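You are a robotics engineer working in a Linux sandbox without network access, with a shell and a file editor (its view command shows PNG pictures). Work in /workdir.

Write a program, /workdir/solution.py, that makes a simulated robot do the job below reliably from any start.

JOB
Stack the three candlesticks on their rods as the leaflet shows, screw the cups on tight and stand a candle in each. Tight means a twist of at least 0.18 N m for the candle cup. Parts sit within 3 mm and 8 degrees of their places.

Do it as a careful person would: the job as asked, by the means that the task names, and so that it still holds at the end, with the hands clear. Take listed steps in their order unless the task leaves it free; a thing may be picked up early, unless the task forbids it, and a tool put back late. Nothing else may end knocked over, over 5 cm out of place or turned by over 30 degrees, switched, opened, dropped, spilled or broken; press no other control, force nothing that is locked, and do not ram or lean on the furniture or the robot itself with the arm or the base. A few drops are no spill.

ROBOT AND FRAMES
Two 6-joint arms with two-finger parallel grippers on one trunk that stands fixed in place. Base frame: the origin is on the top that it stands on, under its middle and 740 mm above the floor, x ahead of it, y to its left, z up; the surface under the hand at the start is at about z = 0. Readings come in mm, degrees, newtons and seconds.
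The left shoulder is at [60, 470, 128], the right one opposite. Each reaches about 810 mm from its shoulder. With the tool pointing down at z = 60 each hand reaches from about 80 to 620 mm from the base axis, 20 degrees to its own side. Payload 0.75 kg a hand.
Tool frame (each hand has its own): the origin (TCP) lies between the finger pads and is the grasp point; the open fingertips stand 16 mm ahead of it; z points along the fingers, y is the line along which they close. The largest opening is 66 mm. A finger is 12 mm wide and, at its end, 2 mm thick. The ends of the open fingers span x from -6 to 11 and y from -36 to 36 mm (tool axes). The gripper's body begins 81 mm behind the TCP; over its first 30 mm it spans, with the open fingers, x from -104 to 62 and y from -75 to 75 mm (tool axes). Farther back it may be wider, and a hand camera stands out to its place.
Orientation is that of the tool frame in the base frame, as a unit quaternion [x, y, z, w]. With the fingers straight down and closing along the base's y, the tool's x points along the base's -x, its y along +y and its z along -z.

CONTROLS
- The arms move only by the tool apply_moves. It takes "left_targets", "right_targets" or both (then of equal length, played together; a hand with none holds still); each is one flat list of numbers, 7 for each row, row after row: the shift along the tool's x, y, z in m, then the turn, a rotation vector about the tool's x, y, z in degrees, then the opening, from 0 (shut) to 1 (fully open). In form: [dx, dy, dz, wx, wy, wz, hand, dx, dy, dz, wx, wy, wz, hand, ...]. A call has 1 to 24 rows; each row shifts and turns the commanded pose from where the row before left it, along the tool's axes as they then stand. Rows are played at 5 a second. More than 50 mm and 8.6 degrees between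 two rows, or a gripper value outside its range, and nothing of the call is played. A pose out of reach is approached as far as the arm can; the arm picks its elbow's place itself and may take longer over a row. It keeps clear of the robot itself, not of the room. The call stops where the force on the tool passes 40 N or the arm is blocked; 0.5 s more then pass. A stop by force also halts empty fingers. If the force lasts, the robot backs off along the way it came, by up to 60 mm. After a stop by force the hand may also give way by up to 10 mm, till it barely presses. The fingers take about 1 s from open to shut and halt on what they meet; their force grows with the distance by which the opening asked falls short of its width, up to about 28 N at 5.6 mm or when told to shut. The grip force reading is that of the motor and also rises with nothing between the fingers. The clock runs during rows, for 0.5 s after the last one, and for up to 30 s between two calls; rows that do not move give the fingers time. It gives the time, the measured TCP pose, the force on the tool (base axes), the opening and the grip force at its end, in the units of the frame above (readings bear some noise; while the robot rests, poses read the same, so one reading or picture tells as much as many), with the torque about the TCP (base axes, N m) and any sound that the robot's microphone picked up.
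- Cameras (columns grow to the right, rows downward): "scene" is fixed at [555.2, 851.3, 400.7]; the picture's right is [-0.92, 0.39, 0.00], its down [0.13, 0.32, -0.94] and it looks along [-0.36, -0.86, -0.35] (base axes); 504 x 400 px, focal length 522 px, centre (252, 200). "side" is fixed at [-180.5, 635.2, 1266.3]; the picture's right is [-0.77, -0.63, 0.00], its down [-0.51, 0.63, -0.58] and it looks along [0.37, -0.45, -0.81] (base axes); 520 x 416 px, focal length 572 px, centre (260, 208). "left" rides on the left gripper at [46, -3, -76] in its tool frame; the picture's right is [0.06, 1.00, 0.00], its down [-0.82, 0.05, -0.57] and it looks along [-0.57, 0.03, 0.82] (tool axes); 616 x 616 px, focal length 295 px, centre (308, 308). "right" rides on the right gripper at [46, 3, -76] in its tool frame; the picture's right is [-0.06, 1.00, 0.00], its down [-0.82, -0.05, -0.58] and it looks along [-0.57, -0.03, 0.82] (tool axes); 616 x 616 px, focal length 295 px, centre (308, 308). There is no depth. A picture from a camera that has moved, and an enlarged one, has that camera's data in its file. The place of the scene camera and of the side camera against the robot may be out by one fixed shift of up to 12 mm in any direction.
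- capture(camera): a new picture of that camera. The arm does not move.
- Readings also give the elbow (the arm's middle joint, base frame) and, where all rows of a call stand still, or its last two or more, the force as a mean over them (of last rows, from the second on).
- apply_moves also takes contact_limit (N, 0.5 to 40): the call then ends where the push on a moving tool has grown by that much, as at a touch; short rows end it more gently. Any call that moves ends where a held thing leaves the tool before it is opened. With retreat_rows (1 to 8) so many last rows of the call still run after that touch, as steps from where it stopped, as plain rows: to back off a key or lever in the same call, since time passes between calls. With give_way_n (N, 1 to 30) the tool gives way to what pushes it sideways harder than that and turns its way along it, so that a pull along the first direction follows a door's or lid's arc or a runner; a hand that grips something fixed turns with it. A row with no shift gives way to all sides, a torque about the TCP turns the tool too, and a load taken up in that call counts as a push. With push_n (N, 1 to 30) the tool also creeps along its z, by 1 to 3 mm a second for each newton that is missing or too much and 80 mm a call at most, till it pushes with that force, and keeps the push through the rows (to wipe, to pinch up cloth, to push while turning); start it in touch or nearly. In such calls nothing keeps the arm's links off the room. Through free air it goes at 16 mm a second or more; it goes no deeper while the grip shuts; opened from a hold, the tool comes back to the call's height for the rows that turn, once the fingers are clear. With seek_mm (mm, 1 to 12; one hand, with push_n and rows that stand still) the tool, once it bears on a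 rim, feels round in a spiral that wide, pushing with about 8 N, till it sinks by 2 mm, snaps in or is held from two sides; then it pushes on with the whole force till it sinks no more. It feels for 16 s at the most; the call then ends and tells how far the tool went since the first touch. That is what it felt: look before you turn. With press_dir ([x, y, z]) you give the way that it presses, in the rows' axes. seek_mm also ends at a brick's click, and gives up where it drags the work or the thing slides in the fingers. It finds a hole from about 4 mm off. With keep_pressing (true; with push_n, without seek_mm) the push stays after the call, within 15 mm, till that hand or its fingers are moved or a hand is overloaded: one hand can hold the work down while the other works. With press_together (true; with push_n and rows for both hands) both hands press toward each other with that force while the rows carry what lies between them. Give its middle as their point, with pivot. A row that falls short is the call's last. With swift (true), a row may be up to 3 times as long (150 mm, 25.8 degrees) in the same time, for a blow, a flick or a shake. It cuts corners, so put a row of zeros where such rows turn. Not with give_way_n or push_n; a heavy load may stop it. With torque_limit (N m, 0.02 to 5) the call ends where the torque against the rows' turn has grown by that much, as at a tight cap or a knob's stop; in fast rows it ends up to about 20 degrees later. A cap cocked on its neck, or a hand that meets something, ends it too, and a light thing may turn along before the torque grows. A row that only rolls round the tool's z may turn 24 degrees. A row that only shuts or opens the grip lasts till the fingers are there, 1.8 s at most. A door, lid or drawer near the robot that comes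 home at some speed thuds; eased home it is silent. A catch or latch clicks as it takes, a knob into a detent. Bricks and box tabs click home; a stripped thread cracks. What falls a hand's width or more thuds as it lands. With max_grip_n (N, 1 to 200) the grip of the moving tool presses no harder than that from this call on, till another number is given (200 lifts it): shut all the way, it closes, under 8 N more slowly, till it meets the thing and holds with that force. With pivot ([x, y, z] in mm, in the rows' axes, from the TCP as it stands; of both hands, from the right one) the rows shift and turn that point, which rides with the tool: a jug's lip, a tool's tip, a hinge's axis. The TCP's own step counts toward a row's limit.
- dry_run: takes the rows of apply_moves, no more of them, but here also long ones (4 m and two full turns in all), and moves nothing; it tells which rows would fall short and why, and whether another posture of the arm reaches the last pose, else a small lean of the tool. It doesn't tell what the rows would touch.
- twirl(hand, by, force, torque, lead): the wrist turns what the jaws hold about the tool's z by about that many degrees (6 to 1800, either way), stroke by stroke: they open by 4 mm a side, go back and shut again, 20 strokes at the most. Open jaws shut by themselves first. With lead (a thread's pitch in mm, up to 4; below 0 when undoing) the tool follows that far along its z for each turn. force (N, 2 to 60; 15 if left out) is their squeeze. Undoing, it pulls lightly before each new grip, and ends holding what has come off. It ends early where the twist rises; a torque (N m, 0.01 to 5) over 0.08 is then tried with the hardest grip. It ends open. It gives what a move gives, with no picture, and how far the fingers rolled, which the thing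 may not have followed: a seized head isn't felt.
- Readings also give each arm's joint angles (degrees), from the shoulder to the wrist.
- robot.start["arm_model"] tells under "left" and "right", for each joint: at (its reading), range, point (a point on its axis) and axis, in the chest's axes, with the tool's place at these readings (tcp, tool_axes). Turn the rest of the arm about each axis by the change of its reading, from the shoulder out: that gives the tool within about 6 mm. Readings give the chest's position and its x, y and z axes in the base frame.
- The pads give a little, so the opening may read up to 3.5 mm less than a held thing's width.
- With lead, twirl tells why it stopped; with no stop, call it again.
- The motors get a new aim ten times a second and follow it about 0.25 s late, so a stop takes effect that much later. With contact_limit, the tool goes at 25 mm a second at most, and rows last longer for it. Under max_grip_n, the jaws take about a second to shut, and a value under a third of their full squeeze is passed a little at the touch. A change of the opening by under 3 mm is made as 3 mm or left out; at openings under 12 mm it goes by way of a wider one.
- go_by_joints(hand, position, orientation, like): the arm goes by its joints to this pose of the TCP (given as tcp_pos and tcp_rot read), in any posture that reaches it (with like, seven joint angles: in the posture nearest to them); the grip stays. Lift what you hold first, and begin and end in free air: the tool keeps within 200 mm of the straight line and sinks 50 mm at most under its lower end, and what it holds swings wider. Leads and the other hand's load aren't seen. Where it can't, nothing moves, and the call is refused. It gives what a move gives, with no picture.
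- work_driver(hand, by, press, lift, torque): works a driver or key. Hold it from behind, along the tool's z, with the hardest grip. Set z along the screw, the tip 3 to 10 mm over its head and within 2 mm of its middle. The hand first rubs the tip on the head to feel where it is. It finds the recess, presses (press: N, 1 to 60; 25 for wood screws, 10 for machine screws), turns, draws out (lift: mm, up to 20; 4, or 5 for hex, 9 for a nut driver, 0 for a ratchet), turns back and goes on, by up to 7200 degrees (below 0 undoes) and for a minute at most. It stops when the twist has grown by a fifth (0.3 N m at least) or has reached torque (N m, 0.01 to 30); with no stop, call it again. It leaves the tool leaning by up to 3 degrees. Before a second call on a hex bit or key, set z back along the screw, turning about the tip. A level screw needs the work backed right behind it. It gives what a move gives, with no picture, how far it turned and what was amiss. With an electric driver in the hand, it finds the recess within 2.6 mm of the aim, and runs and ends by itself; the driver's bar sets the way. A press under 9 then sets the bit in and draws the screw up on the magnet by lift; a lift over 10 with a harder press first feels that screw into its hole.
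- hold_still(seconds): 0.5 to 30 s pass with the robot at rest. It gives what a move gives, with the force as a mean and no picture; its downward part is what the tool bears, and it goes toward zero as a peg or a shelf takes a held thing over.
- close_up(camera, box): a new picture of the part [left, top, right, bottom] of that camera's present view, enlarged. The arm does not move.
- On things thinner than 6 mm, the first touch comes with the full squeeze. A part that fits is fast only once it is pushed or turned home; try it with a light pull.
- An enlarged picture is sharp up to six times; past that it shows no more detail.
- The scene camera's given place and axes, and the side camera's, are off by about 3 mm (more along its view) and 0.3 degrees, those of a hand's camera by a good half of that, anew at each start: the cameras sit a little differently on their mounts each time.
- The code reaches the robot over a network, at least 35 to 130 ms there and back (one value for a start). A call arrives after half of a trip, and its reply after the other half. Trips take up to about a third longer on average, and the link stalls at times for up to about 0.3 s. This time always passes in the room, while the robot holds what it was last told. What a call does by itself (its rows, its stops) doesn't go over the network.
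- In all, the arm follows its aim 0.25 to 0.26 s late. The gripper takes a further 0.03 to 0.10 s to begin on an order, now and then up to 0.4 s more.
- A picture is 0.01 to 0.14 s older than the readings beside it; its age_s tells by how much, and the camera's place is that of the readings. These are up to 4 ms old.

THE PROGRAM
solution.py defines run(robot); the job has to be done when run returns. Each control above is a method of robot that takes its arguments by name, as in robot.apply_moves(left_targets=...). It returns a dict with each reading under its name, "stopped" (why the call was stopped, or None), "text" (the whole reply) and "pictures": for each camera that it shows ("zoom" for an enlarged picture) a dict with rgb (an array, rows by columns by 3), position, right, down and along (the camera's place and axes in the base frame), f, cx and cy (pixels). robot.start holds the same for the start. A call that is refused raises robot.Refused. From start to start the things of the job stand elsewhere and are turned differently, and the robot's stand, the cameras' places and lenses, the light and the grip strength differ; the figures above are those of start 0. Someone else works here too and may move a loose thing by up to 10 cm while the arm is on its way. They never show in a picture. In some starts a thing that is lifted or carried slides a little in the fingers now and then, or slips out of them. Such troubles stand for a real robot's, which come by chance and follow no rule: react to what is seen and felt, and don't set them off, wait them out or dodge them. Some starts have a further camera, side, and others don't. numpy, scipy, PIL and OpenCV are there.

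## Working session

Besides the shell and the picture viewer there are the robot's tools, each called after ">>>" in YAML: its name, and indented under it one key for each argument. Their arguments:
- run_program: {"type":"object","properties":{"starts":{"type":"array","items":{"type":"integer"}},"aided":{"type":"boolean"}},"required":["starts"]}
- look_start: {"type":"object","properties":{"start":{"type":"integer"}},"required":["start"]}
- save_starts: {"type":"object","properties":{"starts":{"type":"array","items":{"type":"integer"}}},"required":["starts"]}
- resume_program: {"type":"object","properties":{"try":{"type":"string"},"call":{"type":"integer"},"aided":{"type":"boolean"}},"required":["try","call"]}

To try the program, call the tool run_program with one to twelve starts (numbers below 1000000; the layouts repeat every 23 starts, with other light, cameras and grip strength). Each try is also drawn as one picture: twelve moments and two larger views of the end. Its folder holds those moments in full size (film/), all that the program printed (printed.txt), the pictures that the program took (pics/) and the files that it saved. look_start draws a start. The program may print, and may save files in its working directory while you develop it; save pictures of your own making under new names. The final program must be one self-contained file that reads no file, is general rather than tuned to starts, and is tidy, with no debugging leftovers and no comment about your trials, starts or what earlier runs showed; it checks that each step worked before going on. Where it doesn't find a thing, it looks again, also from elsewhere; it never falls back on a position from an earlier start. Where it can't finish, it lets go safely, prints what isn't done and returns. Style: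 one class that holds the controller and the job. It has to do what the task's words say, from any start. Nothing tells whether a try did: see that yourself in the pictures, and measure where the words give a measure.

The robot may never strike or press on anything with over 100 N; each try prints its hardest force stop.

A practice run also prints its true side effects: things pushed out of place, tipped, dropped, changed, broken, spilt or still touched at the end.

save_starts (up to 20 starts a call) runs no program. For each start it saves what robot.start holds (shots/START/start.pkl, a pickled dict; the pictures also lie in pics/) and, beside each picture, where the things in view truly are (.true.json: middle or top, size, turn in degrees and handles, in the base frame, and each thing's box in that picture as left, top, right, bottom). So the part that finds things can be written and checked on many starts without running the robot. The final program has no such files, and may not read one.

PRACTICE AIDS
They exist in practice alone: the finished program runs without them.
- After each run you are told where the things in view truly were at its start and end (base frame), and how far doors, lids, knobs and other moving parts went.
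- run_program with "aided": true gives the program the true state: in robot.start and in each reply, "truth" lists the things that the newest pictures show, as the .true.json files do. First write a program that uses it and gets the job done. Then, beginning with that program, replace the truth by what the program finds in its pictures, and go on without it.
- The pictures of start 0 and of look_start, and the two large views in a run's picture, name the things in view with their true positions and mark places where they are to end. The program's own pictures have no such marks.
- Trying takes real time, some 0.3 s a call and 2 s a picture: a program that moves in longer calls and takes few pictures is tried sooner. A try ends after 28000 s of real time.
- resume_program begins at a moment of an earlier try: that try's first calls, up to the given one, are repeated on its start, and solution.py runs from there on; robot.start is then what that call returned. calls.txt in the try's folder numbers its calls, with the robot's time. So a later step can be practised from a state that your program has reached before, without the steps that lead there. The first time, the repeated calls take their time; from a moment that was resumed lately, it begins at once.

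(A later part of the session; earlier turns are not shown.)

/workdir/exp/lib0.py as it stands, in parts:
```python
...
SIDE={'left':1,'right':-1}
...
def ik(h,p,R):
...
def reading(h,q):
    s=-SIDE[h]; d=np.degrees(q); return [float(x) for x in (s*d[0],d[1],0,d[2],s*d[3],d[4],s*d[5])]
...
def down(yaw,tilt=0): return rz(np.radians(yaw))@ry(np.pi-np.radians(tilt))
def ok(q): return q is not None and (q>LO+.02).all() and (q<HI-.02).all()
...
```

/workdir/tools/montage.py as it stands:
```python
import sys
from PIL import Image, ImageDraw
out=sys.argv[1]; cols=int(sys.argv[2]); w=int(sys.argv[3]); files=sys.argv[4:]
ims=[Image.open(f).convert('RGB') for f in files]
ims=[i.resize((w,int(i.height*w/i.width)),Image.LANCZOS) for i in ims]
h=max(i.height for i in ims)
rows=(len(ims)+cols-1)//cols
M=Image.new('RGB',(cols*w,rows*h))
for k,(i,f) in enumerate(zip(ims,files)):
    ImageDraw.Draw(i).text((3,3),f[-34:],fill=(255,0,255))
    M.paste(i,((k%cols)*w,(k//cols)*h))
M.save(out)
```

View /workdir/tmp/m.png

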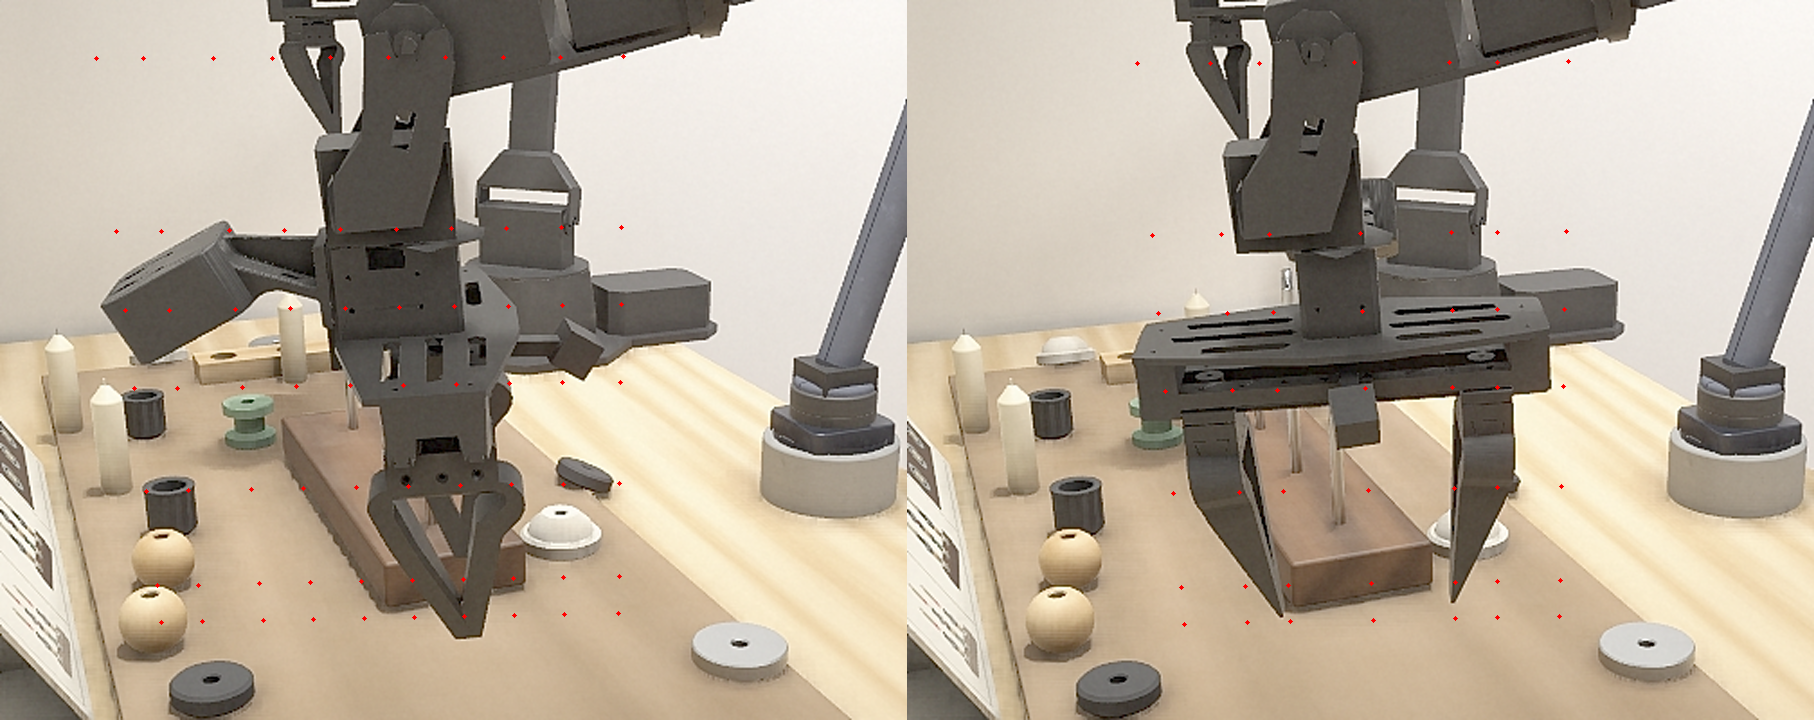

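```bash
cd /workdir; cat > exp/fit0.py <<'E'
import numpy as np, cv2
from scipy.ndimage import gaussian_filter1d, map_coordinates
def unit(v): v=np.asarray(v,float); return v/np.linalg.norm(v,axis=-1,keepdims=True)
def frame(a):
    a=unit(a); x=unit(np.cross(a,[1,0,0] if abs(a[0])<.8 else [0,1,0])); return np.array([x,np.cross(a,x),a]).T
def cam(pic): return np.array([pic['right'],pic['down'],pic['along']])
def proj(pic,P):
    q=(np.asarray(P,float)-pic['position'])@cam(pic).T
    return q[...,:2]/q[...,2:]*pic['f']+[pic['cx'],pic['cy']]
def inside(prof,r,z):
    a,b=prof,np.roll(prof,-1,0)
    z=z[...,None]; cross=(a[:,1]>z)!=(b[:,1]>z)
    x=a[:,0]+(z-a[:,1])*(b[:,0]-a[:,0])/np.where(b[:,1]==a[:,1],1,b[:,1]-a[:,1])
    return (cross&(x>r[...,None])).sum(-1)%2==1
def contour(prof,C):
    """points (own frame), tangents, vertex weights"""
    n=len(prof); d=np.roll(prof,-1,0)-prof; L=np.linalg.norm(d,axis=1); t=d/L[:,None]; N=np.c_[t[:,1],-t[:,0]]
    rho,pc=np.hypot(C[0],C[1]),np.arctan2(C[1],C[0])
    P=[];T=[];W=[]
    for i in range(n):
        r,z=prof[i]
        if r<.5: continue
        m=int(np.clip(r*3,24,64)); ph=pc+(np.arange(m)+.5)*2*np.pi/m
        f=[N[k,0]*(rho*np.cos(ph-pc)-r)+N[k,1]*(C[2]-z)>0 for k in (i-1,i)]
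        ph=ph[(f[0]|f[1]) if t[i-1]@t[i]<.93 else (f[0]!=f[1])]
        P.append(np.c_[r*np.cos(ph),r*np.sin(ph),z+0*ph]);T.append(np.c_[-np.sin(ph),np.cos(ph),0*ph]);w=np.zeros((len(ph),n));w[:,i]=1;W.append(w)
    for i in range(n):
        if N[i,0]<.05: continue
        m=max(1,int(L[i]/2.5))
        for s in (np.arange(m)+.5)/m:
            r,z=prof[i]+s*d[i]; c=(r-N[i,1]*(C[2]-z)/N[i,0])/max(rho,1e-6)
            if abs(c)<.95:
                ph=pc+np.array([1,-1])*np.arccos(c)
                P.append(np.c_[r*np.cos(ph),r*np.sin(ph),z+0*ph]);T.append(np.c_[t[i,0]*np.cos(ph),t[i,0]*np.sin(ph),t[i,1]+0*ph]);w=np.zeros((2,n));w[:,i]=1-s;w[:,(i+1)%n]=s;W.append(w)
    P,T,W=np.vstack(P),np.vstack(T),np.vstack(W)
    ray=unit(C-P); Q=P[:,None]+ray[:,None]*np.geomspace(1.5,60,16)[:,None]
    Q=Q+unit(np.cross(T,ray))[:,None]*0
    hid=inside(prof,np.hypot(Q[...,0],Q[...,1]),Q[...,2]).sum(1)>1
    return P[~hid],T[~hid],W[~hid]
def prep(pic,s=1.2):
    return cv2.GaussianBlur(np.log(pic['rgb'].astype(np.float32)+25),(0,0),s)
def responses(img,u,n,T,step):
    t=np.arange(-T,T+1)*step
    out=0
    tan=n[:,::-1]*[1,-1]
    for o in (-2,0,2):
        xy=(u[:,None]+n[:,None]*t[:,None]+tan[:,None]*o-.5).astype(np.float32)
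        out=out+cv2.remap(img,xy[...,0],xy[...,1],cv2.INTER_LINEAR,borderMode=cv2.BORDER_REPLICATE)/3
    g=np.linalg.norm(np.gradient(out,axis=1),axis=2)
    return g
def draw(pic,prof,c,a,im=None):
    im=pic['rgb'].copy() if im is None else im; F=frame(a); P,T,W=contour(prof,(pic['position']-c)@F)
    for u in proj(pic,c+P@F.T): cv2.circle(im,tuple(int(round((x-.5)*16)) for x in u),16,(0,80,255),-1,cv2.LINE_AA,4)
    return im
def fit(pic,prof,c,a,reach=(12,5,2,1),img=None,rng=np.random.default_rng(0)):
    img=prep(pic) if img is None else img
    c=np.array(c,float);a=unit(a)
    for k,mm in enumerate(reach):
        F=frame(a);P,T,W=contour(prof,(pic['position']-c)@F);P=P@F.T;T=T@F.T
        u=proj(pic,c+P);n=unit(proj(pic,c+P+T*.1)-u)[:,::-1]*[1,-1]
        px=pic['f']/((c-pic['position'])@pic['along'])
        step=max(.5,mm*px/60); H=60
        g=responses(img,u,n,H,step); g=g/(g+.04*max(1,step)*min(1,step))
        V=frame(c-pic['position']); size=abs(prof).max()
        B=[V[:,0],V[:,1],V[:,2]*np.linalg.norm(c-pic['position'])/size*.5]
        J=np.array([((proj(pic,c+P+b*.01)-u)*n).sum(1)*100 for b in B]+[((proj(pic,c+P+np.cross(F[:,i],P)/size*.01)-u)*n).sum(1)*100 for i in (0,1)]).T/step
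        x=np.zeros(5); rows=np.arange(len(u))
        def score(X,G): 
            s=np.clip(X@J.T+H,0,2*H-1e-3);i=s.astype(int);f=s-i
            return (G[rows,i]*(1-f)+G[rows,i+1]*f).mean(-1)
        G=gaussian_filter1d(g,4,axis=1)
        X=rng.uniform(-1,1,(3000,5))*mm*np.array([1,1,.15,.15,.15] if k==0 else [.5]*5);X[0]=0
        x=X[score(X,G).argmax()]
        for sg,sp in ((4,.15),(3,.1),(2,.06),(2,.04),(1,.025),(1,.015),(1,.008)):
            G=gaussian_filter1d(g,sg,axis=1)
            X=x+rng.normal(size=(400,5))*sp*mm;s=score(X,G);x=X[np.argsort(-s)[:12]].mean(0)
        c=c+x[:3]@np.array(B);a=unit(a+np.cross(F[:,:2]@x[3:]/size,a))
    return c,a,score(x,G)
def ball(R,h,hole=4.3,ch=1):
    t=np.linspace(-1,1,13)*np.arcsin(h/R)
    return np.array([(hole,-h+ch),(hole+ch,-h)]+list(zip(R*np.cos(t),R*np.sin(t)))+[(hole+ch,h),(hole,h-ch)])
def bored(pts,hole=4.3,ch=1):
    h=pts[-1][1]/2
    return np.array([(hole,ch),(hole+ch,0)]+pts+[(hole+ch,2*h),(hole,2*h-ch)])-[0,h]
t=np.linspace(0,1,7)
PROF=dict(
 plate=bored([(26,0),(27,1),(27,9),(26,10)]),
 disc=bored([(20.5,0),(22,1.5),(22,10.5),(20.5,12)]),
 small=ball(14,10.5),bead=ball(19,16),
 spool=bored([(19,0),(20,1),(20,9),(11,9),(11,25),(20,25),(20,33),(19,34)]),
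 foot=bored([(27,0),(27,8),(26,9)]+[(22.5*np.cos(a),9+15/np.sin(1.0)*np.sin(a)) for a in t]),
 candle=np.array([(0,0),(11,0),(11,74),(3,86),(0,86)])-[0,43.],
)
E
cat > tmp/t1.py <<'E'
import sys,pickle,time; sys.path.insert(0,'exp')
from fit0 import *
log=pickle.load(open('runs/006_start0/log.pkl','rb'))
ims=[];res=[]
for tag,h,P,w,z in log[:-2]:
    t0=time.time();c,a,s=fit(z,PROF[tag],P,[0,0,1],reach=(22,5,3,1.5,1));print(tag,(c-P).round(1),np.degrees(a[:2]).round(1),round(s,2),round(time.time()-t0,2))
    res.append((c,a))
    ims.append(cv2.resize(draw(z,PROF[tag],c,a),(400,400),interpolation=cv2.INTER_AREA))
pickle.dump(res,open('tmp/res.pkl','wb'))
ims+=[0*ims[0]]*(20-len(ims))
cv2.imwrite('tmp/m.png',np.vstack([np.hstack(ims[i:i+5]) for i in range(0,20,5)])[:,:,::-1])
E
python3 tmp/t1.py
```

```text
foot [  5.2 -12.8  -2.5] [-3.9  1.9] 0.45 0.21
foot [ 3.7 -5.8 11.6] [16.2  3.7] 0.33 0.17
foot [  0.3 -15.3   6.2] [-3.5  0.4] 0.51 0.16
plate [ 7.8  0.3 -2.6] [-5.  -0.2] 0.73 0.12
plate [ 2.9 -3.8  5. ] [-3.8 -1.6] 0.75 0.13
plate [ 0.6 -2.3  7.2] [-3.8 -2.5] 0.72 0.13
disc [ 5.4 -4.9 -5.1] [-6.9 -0. ] 0.5 0.13
disc [-0.5 -8.6  4.1] [-4.  -1.1] 0.57 0.12
disc [ -4.6 -11.8   8.3] [-4.3 -1. ] 0.62 0.12
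small [ 5.2 -1.6 -3.2] [ 1.6 26. ] 0.44 0.1
small [ 0.4 -7.2  4.2] [14.6 26.7] 0.48 0.08
small [ 25.2 -25.4  -9.3] [23.6 21. ] 0.33 0.07
bead [-15.5   8.1  21.3] [11.3 13.3] 0.35 0.1
bead [  3.8 -12.7   0.1] [13.8 11.3] 0.29 0.08
spool [ 15.8 -24.1 -24.2] [ 21.  -24.4] 0.15 0.19
spool [  7.4 -11.2  -7.3] [-23.6 -15.3] 0.33 0.18
spool [ -9.2 -15.6 -20. ] [-12.5   0.1] 0.18 0.17
candle [ -1.8 -12.4  -9.9] [-1.1  2.1] 0.52 0.08
candle [ 3.2 -4.5 14.8] [9.7 5.9] 0.4 0.09
```

View /workdir/tmp/m.png

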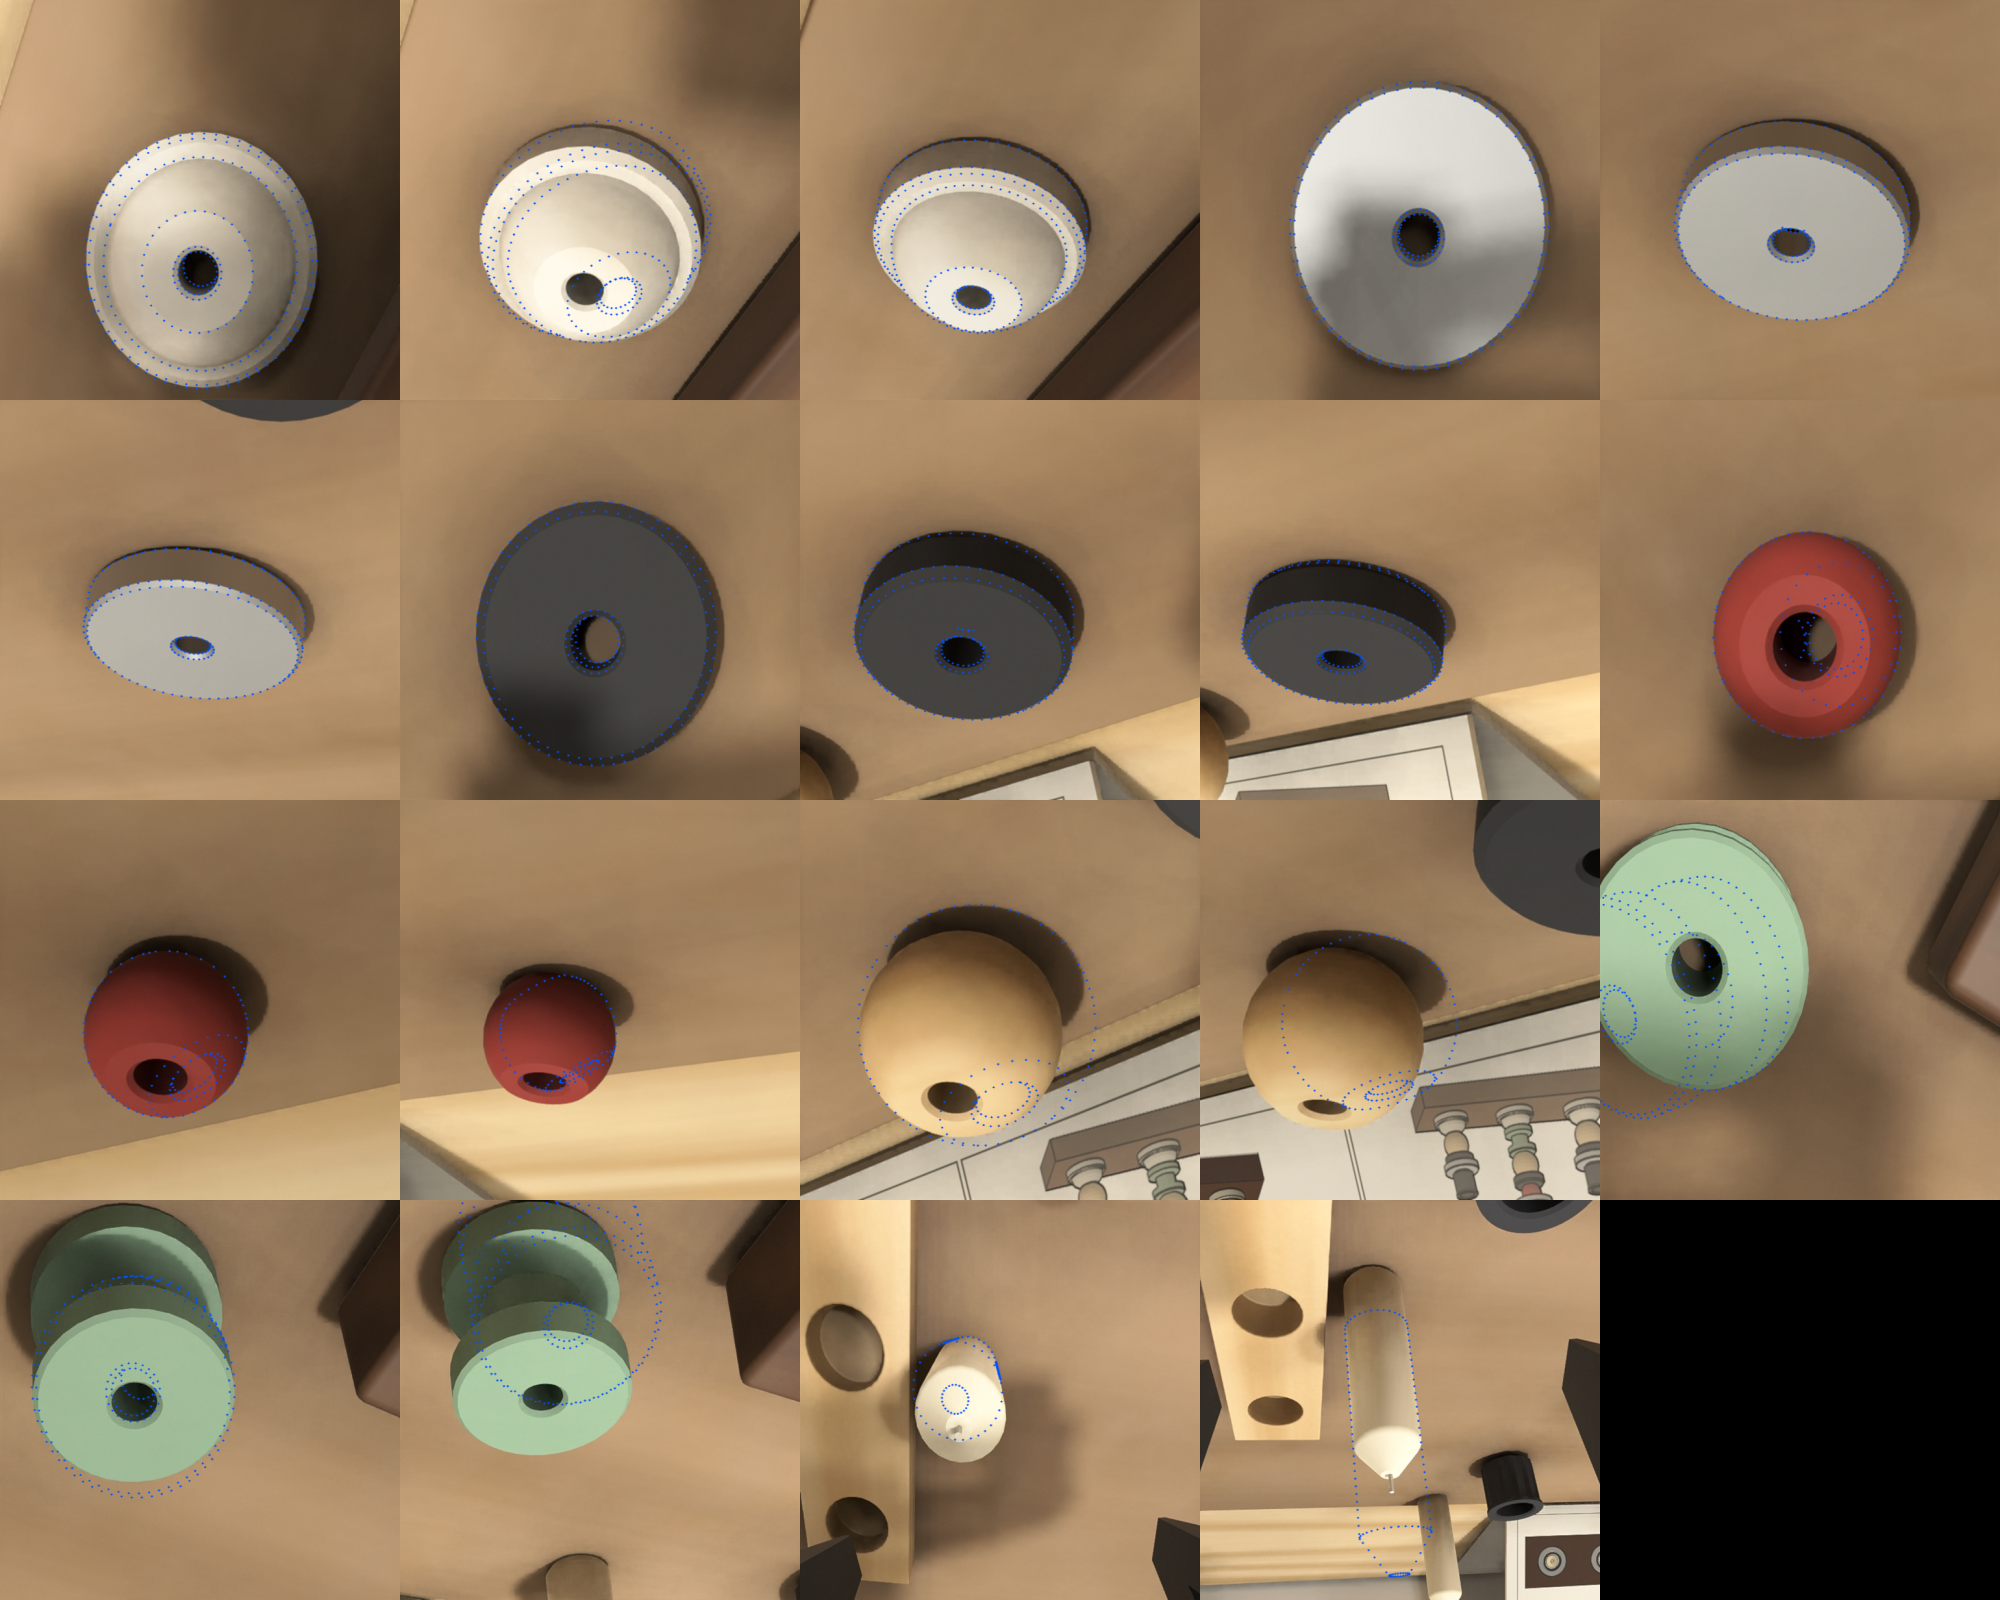

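```bash
cd /workdir; cat exp/lib0.py > solution.py; cat >> solution.py <<'E'
import cv2
def run(robot):
    log=[]
    def go(h,p,R):
        q=ik(h,p,R)
        if not ok(q): print('no ik',h,p); return None
        try: r=robot.go_by_joints(hand=h,position=[float(x) for x in p],orientation=[float(x) for x in Rot.from_matrix(R).as_quat()],like=reading(h,q))
        except robot.Refused as e: print('refused',e); return None
        if r['stopped']: print(r['stopped'])
        return robot.hold_still(seconds=0.5)
    for h in SIDE: go(h,np.array([260,470*SIDE[h],290]),down(0))
    for h,s in SIDE.items():
        for x,y,z,yaw,tilt in ((180,270,300,0,0),(290,250,300,0,8),(400,230,300,0,14),(400,400,280,10,10),(260,420,260,-10,0),(300,300,270,-90,5),(300,120,270,-70,15),(250,100,270,-10,0),(380,120,270,-30,10),(360,200,260,100,5),(330,220,270,-150,0)):
            p=np.array([x,y*s,z],float);R=down(yaw*s,tilt)
            r=go(h,p,R)
            if r is None: continue
            w=robot.capture(camera=h)['pictures'][h]
            w['rgb']=cv2.imencode('.png',w['rgb'])[1]
            log.append((h,(p,R),{k:v for k,v in r.items() if k not in('truth','text')},w))
        go(h,np.array([260,470*s,290]),down(0))
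    pickle.dump((robot.start['truth'],log),open('log.pkl','wb'))
E
```

```text
(no output)
```

>>> run_program:
  starts: [23,24,25,26,27,28]
  aided: true

```text
start 23: the program ran to its end; ended at 75 s after 74 calls; force stops 0; side effects: none; picture: runs/007_start23/film.png
truly, at the start (base frame, mm): candlestick plank middle [315.0, -65.0, 97.0], turned -90.0 degrees; bell foot middle [413.0, -530.0, 18.0], turned -44.0 degrees; large bead middle [238.0, -302.0, 25.0], turned 130.0 degrees; turned disc middle [165.0, -74.0, 13.0], turned 90.0 degrees; drip plate middle [304.0, -509.0, 14.0], turned 77.0 degrees; dinner candle middle [309.0, -407.0, 52.0], turned 34.0 degrees; bell foot middle [395.0, 390.0, 20.0], turned -93.0 degrees; turned spool middle [377.0, -256.0, 26.0], turned -154.0 degrees; large bead middle [476.0, -10.0, 25.0], turned 37.0 degrees; turned disc middle [473.0, 149.0, 15.0], turned -55.0 degrees; small bead middle [483.0, 232.0, 20.0], turned 134.0 degrees; drip plate middle [326.0, 306.0, 14.0], turned 39.0 degrees; dinner candle middle [508.0, -341.0, 52.0], turned -71.0 degrees; bell foot middle [226.0, 31.0, 21.0], turned -3.0 degrees; large bead middle [493.0, 74.0, 25.0], turned -100.0 degrees; turned disc middle [243.0, 363.0, 15.0], turned 11.0 degrees
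truly, at the end (base frame, mm): candlestick plank middle [315.0, -65.0, 97.0], turned -90.0 degrees; bell foot middle [413.0, -530.0, 18.0], turned -44.0 degrees; large bead middle [238.0, -302.0, 25.0], turned 130.0 degrees; turned disc middle [165.0, -74.0, 13.0], turned 90.0 degrees; drip plate middle [304.0, -509.0, 14.0], turned 77.0 degrees; dinner candle middle [309.0, -407.0, 52.0], turned 34.0 degrees; bell foot middle [395.0, 390.0, 20.0], turned -93.0 degrees; turned spool middle [377.0, -256.0, 26.0], turned -154.0 degrees; large bead middle [476.0, -10.0, 25.0], turned 37.0 degrees; turned disc middle [473.0, 149.0, 15.0], turned -55.0 degrees; small bead middle [483.0, 232.0, 20.0], turned 134.0 degrees; drip plate middle [326.0, 306.0, 14.0], turned 39.0 degrees; dinner candle middle [508.0, -341.0, 52.0], turned -71.0 degrees; bell foot middle [226.0, 31.0, 21.0], turned -3.0 degrees; large bead middle [493.0, 74.0, 25.0], turned -100.0 degrees; turned disc middle [243.0, 363.0, 15.0], turned 11.0 degrees

start 24: the program ran to its end; ended at 74 s after 74 calls; force stops 0; side effects: none; picture: runs/007_start24/film.png
truly, at the start (base frame, mm): candlestick plank middle [315.0, -65.0, 97.0], turned -90.0 degrees; bell foot middle [219.0, -310.0, 21.0], turned 28.0 degrees; large bead middle [254.0, -403.0, 25.0], turned -133.0 degrees; turned disc middle [348.0, -521.0, 13.0], turned -179.0 degrees; drip plate middle [484.0, -91.0, 14.0], turned -37.0 degrees; dinner candle middle [270.0, -476.0, 52.0], turned 88.0 degrees; bell foot middle [268.0, 309.0, 21.0], turned 177.0 degrees; turned spool middle [447.0, -461.0, 26.0], turned -55.0 degrees; large bead middle [153.0, -24.0, 18.0], turned -33.0 degrees; turned disc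 middle [465.0, 154.0, 15.0], turned -180.0 degrees; small bead middle [212.0, 403.0, 13.0], turned 179.0 degrees; drip plate middle [417.0, 340.0, 14.0], turned -144.0 degrees; dinner candle middle [471.0, -374.0, 52.0], turned -78.0 degrees; bell foot middle [205.0, -154.0, 21.0], turned 174.0 degrees; large bead middle [301.0, 402.0, 17.0], turned -161.0 degrees; turned disc middle [163.0, 191.0, 13.0], turned 102.0 degrees
truly, at the end (base frame, mm): candlestick plank middle [315.0, -65.0, 97.0], turned -90.0 degrees; bell foot middle [219.0, -310.0, 21.0], turned 28.0 degrees; large bead middle [254.0, -403.0, 25.0], turned -133.0 degrees; turned disc middle [348.0, -521.0, 13.0], turned -179.0 degrees; drip plate middle [484.0, -91.0, 14.0], turned -37.0 degrees; dinner candle middle [270.0, -476.0, 52.0], turned 88.0 degrees; bell foot middle [268.0, 309.0, 21.0], turned 177.0 degrees; turned spool middle [447.0, -461.0, 26.0], turned -55.0 degrees; large bead middle [153.0, -24.0, 18.0], turned -33.0 degrees; turned disc middle [465.0, 154.0, 15.0], turned -180.0 degrees; small bead middle [212.0, 403.0, 13.0], turned 179.0 degrees; drip plate middle [417.0, 340.0, 14.0], turned -144.0 degrees; dinner candle middle [471.0, -374.0, 52.0], turned -78.0 degrees; bell foot middle [205.0, -154.0, 21.0], turned 174.0 degrees; large bead middle [301.0, 402.0, 17.0], turned -161.0 degrees; turned disc middle [163.0, 191.0, 13.0], turned 102.0 degrees

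start 25: the program ran to its end; ended at 80 s after 74 calls; force stops 0; side effects: none; picture: runs/007_start25/film.png
truly, at the start (base frame, mm): candlestick plank middle [315.0, -65.0, 97.0], turned -90.0 degrees; bell foot middle [449.0, -95.0, 21.0], turned -156.0 degrees; large bead middle [263.0, -580.0, 16.0], turned 1.0 degrees; turned disc middle [195.0, -397.0, 15.0], turned -126.0 degrees; drip plate middle [385.0, -308.0, 14.0], turned 87.0 degrees; dinner candle middle [205.0, -498.0, 52.0], turned 176.0 degrees; bell foot middle [413.0, 3.0, 21.0], turned 49.0 degrees; turned spool middle [156.0, -205.0, 22.0], turned -110.0 degrees; large bead middle [154.0, 299.0, 17.0], turned 156.0 degrees; turned disc middle [372.0, 379.0, 15.0], turned -165.0 degrees; small bead middle [451.0, 304.0, 20.0], turned 37.0 degrees; drip plate middle [225.0, 61.0, 14.0], turned -95.0 degrees; dinner candle middle [294.0, -299.0, 52.0], turned -33.0 degrees; bell foot middle [218.0, 188.0, 21.0], turned 83.0 degrees; large bead middle [180.0, -62.0, 25.0], turned -15.0 degrees; turned disc middle [197.0, 379.0, 15.0], turned 20.0 degrees
truly, at the end (base frame, mm): candlestick plank middle [315.0, -65.0, 97.0], turned -90.0 degrees; bell foot middle [449.0, -95.0, 21.0], turned -156.0 degrees; large bead middle [263.0, -580.0, 16.0], turned 1.0 degrees; turned disc middle [195.0, -397.0, 15.0], turned -126.0 degrees; drip plate middle [385.0, -308.0, 14.0], turned 87.0 degrees; dinner candle middle [205.0, -498.0, 52.0], turned 176.0 degrees; bell foot middle [413.0, 3.0, 21.0], turned 49.0 degrees; turned spool middle [156.0, -205.0, 22.0], turned -110.0 degrees; large bead middle [154.0, 299.0, 17.0], turned 156.0 degrees; turned disc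 middle [372.0, 379.0, 15.0], turned -165.0 degrees; small bead middle [451.0, 304.0, 20.0], turned 37.0 degrees; drip plate middle [225.0, 61.0, 14.0], turned -95.0 degrees; dinner candle middle [294.0, -299.0, 52.0], turned -33.0 degrees; bell foot middle [218.0, 188.0, 21.0], turned 83.0 degrees; large bead middle [180.0, -62.0, 25.0], turned -15.0 degrees; turned disc middle [197.0, 379.0, 15.0], turned 20.0 degrees

start 26: the program ran to its end; ended at 77 s after 74 calls; force stops 0; side effects: none; picture: runs/007_start26/film.png
truly, at the start (base frame, mm): candlestick plank middle [348.0, -96.0, 97.0], turned 179.0 degrees; bell foot middle [269.0, -501.0, 21.0], turned 79.0 degrees; large bead middle [315.0, -185.0, 25.0], turned -76.0 degrees; turned disc middle [163.0, -297.0, 13.0], turned -57.0 degrees; drip plate middle [442.0, -257.0, 14.0], turned -24.0 degrees; dinner candle middle [346.0, -527.0, 43.0], turned 147.0 degrees; bell foot middle [256.0, 37.0, 21.0], turned -19.0 degrees; turned spool middle [271.0, -261.0, 26.0], turned -118.0 degrees; large bead middle [308.0, 309.0, 25.0], turned -2.0 degrees; turned disc middle [217.0, 339.0, 15.0], turned 47.0 degrees; small bead middle [267.0, 115.0, 20.0], turned -127.0 degrees; drip plate middle [473.0, 301.0, 14.0], turned -150.0 degrees; dinner candle middle [468.0, -411.0, 52.0], turned 77.0 degrees; bell foot middle [172.0, 87.0, 21.0], turned 71.0 degrees; large bead middle [503.0, 199.0, 25.0], turned 67.0 degrees; turned disc middle [423.0, 389.0, 14.0], turned -19.0 degrees
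truly, at the end (base frame, mm): candlestick plank middle [348.0, -96.0, 97.0], turned 179.0 degrees; bell foot middle [269.0, -501.0, 21.0], turned 79.0 degrees; large bead middle [315.0, -185.0, 25.0], turned -76.0 degrees; turned disc middle [163.0, -297.0, 13.0], turned -57.0 degrees; drip plate middle [442.0, -257.0, 14.0], turned -24.0 degrees; dinner candle middle [346.0, -527.0, 43.0], turned 147.0 degrees; bell foot middle [256.0, 37.0, 21.0], turned -19.0 degrees; turned spool middle [271.0, -261.0, 26.0], turned -118.0 degrees; large bead middle [308.0, 309.0, 25.0], turned -2.0 degrees; turned disc middle [217.0, 339.0, 15.0], turned 47.0 degrees; small bead middle [267.0, 115.0, 20.0], turned -127.0 degrees; drip plate middle [473.0, 301.0, 14.0], turned -150.0 degrees; dinner candle middle [468.0, -411.0, 52.0], turned 77.0 degrees; bell foot middle [172.0, 87.0, 21.0], turned 71.0 degrees; large bead middle [503.0, 199.0, 25.0], turned 67.0 degrees; turned disc middle [423.0, 389.0, 14.0], turned -19.0 degrees

start 27: the program ran to its end; ended at 75 s after 74 calls; force stops 0; side effects: none; picture: runs/007_start27/film.png
truly, at the start (base frame, mm): candlestick plank middle [229.0, -79.0, 96.0], turned 161.0 degrees; bell foot middle [378.0, -524.0, 19.0], turned 63.0 degrees; large bead middle [465.0, -252.0, 25.0], turned 4.0 degrees; turned disc middle [414.0, -385.0, 15.0], turned -144.0 degrees; drip plate middle [244.0, -221.0, 14.0], turned -110.0 degrees; dinner candle middle [287.0, -361.0, 52.0], turned 60.0 degrees; bell foot middle [524.0, 202.0, 20.0], turned 74.0 degrees; turned spool middle [460.0, -126.0, 26.0], turned -13.0 degrees; large bead middle [342.0, 48.0, 25.0], turned 165.0 degrees; turned disc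 middle [251.0, 378.0, 15.0], turned -114.0 degrees; small bead middle [415.0, 378.0, 20.0], turned -176.0 degrees; drip plate middle [468.0, 78.0, 14.0], turned 89.0 degrees; dinner candle middle [173.0, -227.0, 52.0], turned -79.0 degrees; bell foot middle [297.0, 162.0, 21.0], turned -96.0 degrees; large bead middle [379.0, 164.0, 25.0], turned -94.0 degrees; turned disc middle [156.0, 316.0, 11.0], turned 119.0 degrees
truly, at the end (base frame, mm): candlestick plank middle [229.0, -79.0, 96.0], turned 161.0 degrees; bell foot middle [378.0, -524.0, 19.0], turned 63.0 degrees; large bead middle [465.0, -252.0, 25.0], turned 4.0 degrees; turned disc middle [414.0, -385.0, 15.0], turned -144.0 degrees; drip plate middle [244.0, -221.0, 14.0], turned -110.0 degrees; dinner candle middle [287.0, -361.0, 52.0], turned 60.0 degrees; bell foot middle [524.0, 202.0, 20.0], turned 74.0 degrees; turned spool middle [460.0, -126.0, 26.0], turned -13.0 degrees; large bead middle [342.0, 48.0, 25.0], turned 165.0 degrees; turned disc middle [251.0, 378.0, 15.0], turned -114.0 degrees; small bead middle [415.0, 378.0, 20.0], turned -176.0 degrees; drip plate middle [468.0, 78.0, 14.0], turned 89.0 degrees; dinner candle middle [173.0, -227.0, 52.0], turned -79.0 degrees; bell foot middle [297.0, 162.0, 21.0], turned -96.0 degrees; large bead middle [379.0, 164.0, 25.0], turned -94.0 degrees; turned disc middle [156.0, 316.0, 11.0], turned 119.0 degrees

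start 28: the program ran to its end; ended at 77 s after 74 calls; force stops 0; side effects: none; picture: runs/007_start28/film.png
truly, at the start (base frame, mm): candlestick plank middle [315.0, -15.0, 97.0], turned -90.0 degrees; bell foot middle [280.0, -475.0, 19.0], turned 38.0 degrees; large bead middle [480.0, -94.0, 25.0], turned 141.0 degrees; turned disc middle [218.0, -151.0, 15.0], turned -7.0 degrees; drip plate middle [468.0, -240.0, 14.0], turned 12.0 degrees; dinner candle middle [301.0, -222.0, 52.0], turned -131.0 degrees; bell foot middle [194.0, 56.0, 21.0], turned -137.0 degrees; turned spool middle [379.0, -476.0, 23.0], turned -150.0 degrees; large bead middle [438.0, 493.0, 16.0], turned -3.0 degrees; turned disc middle [259.0, 389.0, 15.0], turned 103.0 degrees; small bead middle [228.0, 316.0, 20.0], turned 116.0 degrees; drip plate middle [443.0, 42.0, 14.0], turned 36.0 degrees; dinner candle middle [238.0, -248.0, 52.0], turned 15.0 degrees; bell foot middle [173.0, 250.0, 21.0], turned 116.0 degrees; large bead middle [457.0, 368.0, 25.0], turned 46.0 degrees; turned disc middle [178.0, 411.0, 15.0], turned -176.0 degrees
truly, at the end (base frame, mm): candlestick plank middle [315.0, -15.0, 97.0], turned -90.0 degrees; bell foot middle [280.0, -475.0, 19.0], turned 38.0 degrees; large bead middle [480.0, -94.0, 25.0], turned 141.0 degrees; turned disc middle [218.0, -151.0, 15.0], turned -7.0 degrees; drip plate middle [468.0, -240.0, 14.0], turned 12.0 degrees; dinner candle middle [301.0, -222.0, 52.0], turned -131.0 degrees; bell foot middle [194.0, 56.0, 21.0], turned -137.0 degrees; turned spool middle [379.0, -476.0, 23.0], turned -150.0 degrees; large bead middle [438.0, 493.0, 16.0], turned -3.0 degrees; turned disc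 middle [259.0, 389.0, 15.0], turned 103.0 degrees; small bead middle [228.0, 316.0, 20.0], turned 116.0 degrees; drip plate middle [443.0, 42.0, 14.0], turned 36.0 degrees; dinner candle middle [238.0, -248.0, 52.0], turned 15.0 degrees; bell foot middle [173.0, 250.0, 21.0], turned 116.0 degrees; large bead middle [457.0, 368.0, 25.0], turned 46.0 degrees; turned disc middle [178.0, 411.0, 15.0], turned -176.0 degrees
```

```bash
cd /workdir; d=$(ls -d runs/* | tail -1); ls $d; python3 tools/montage.py tmp/m.png 6 320 $(ls $d/pics/*{left,right}.png | grep -v 000_)
```

```text
calls.txt
film
film.png
log.pkl
pics
printed.txt
solution.py
```

View /workdir/tmp/m.png

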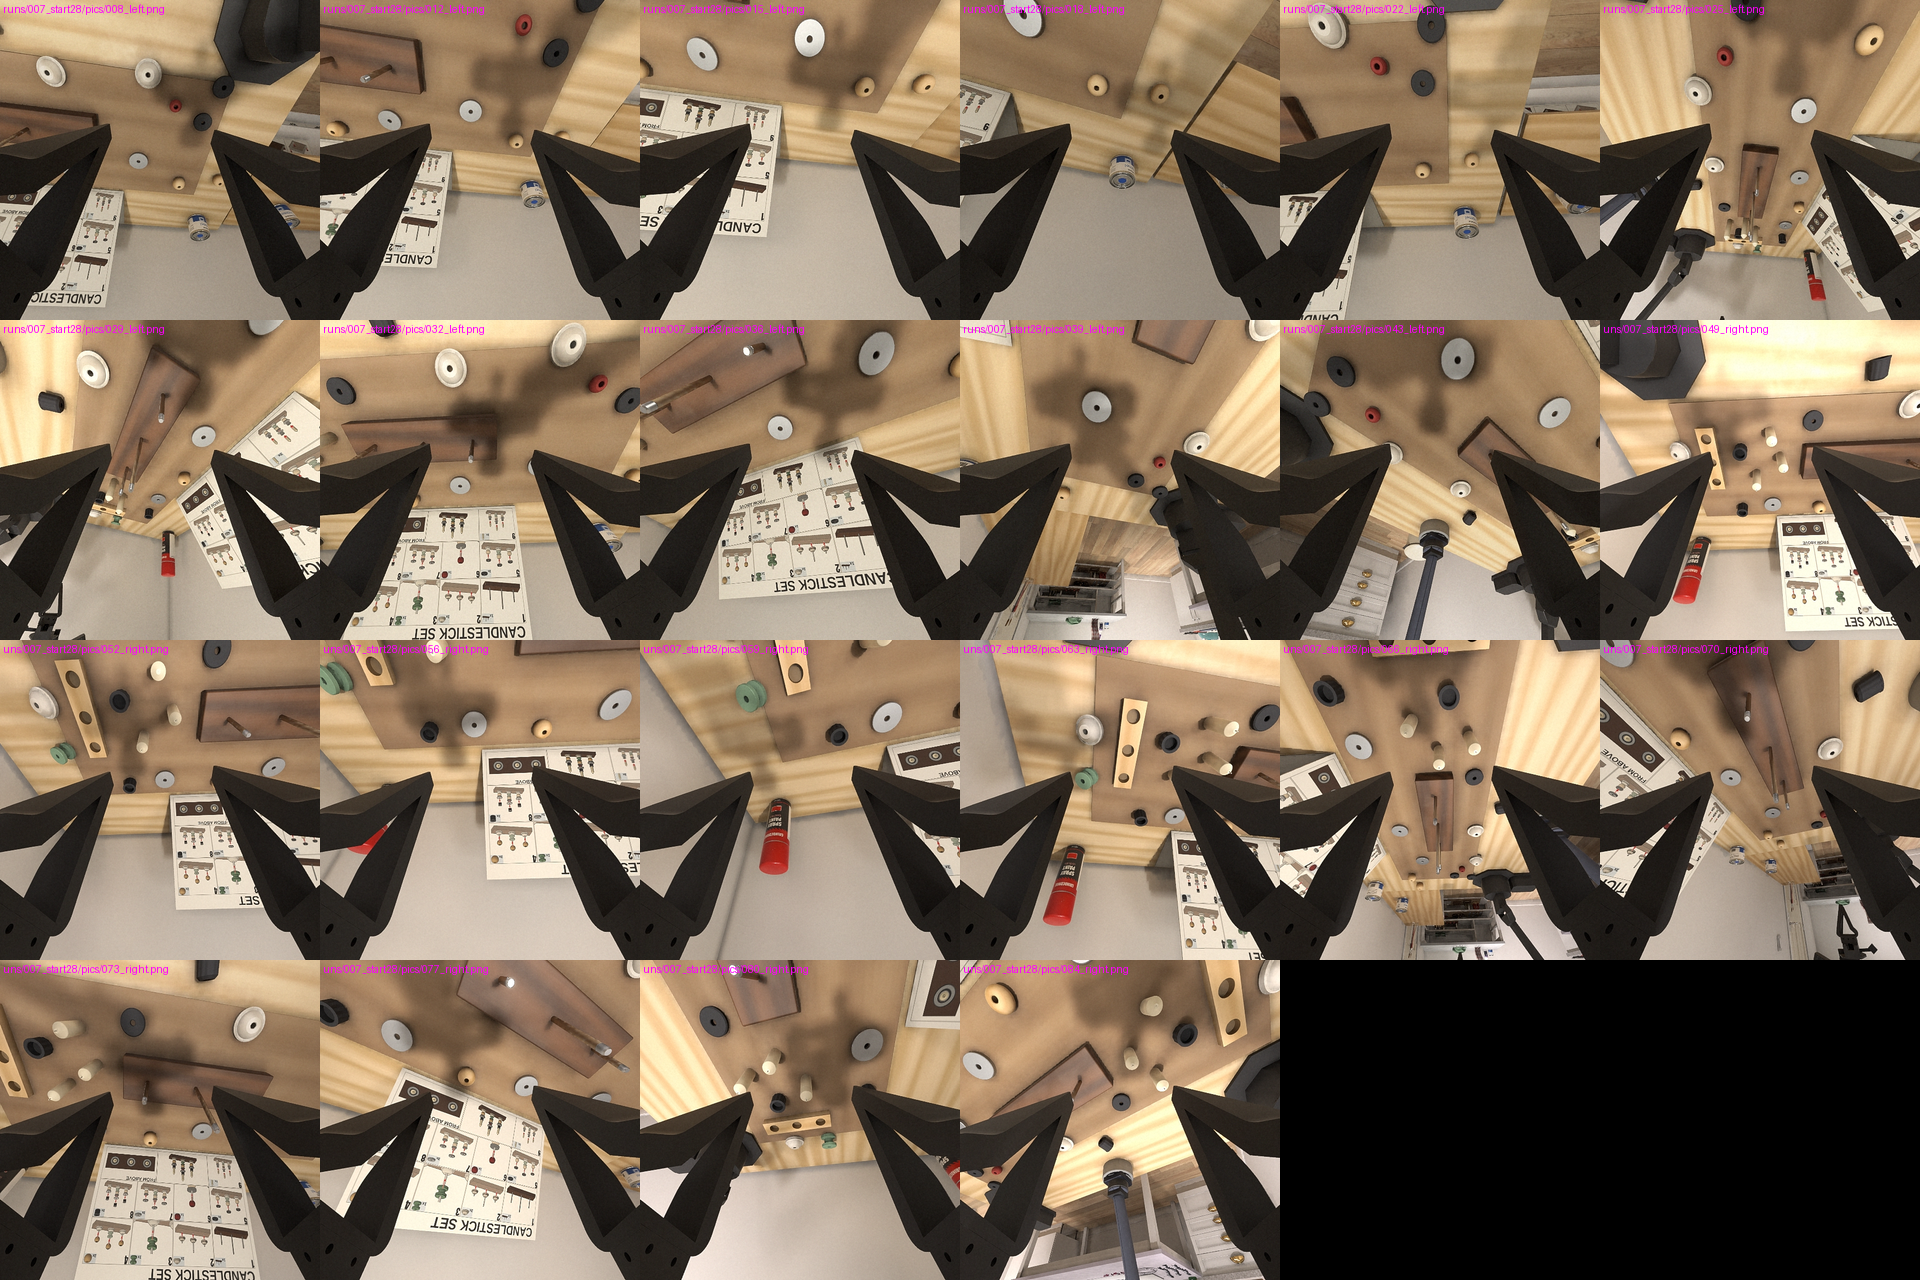

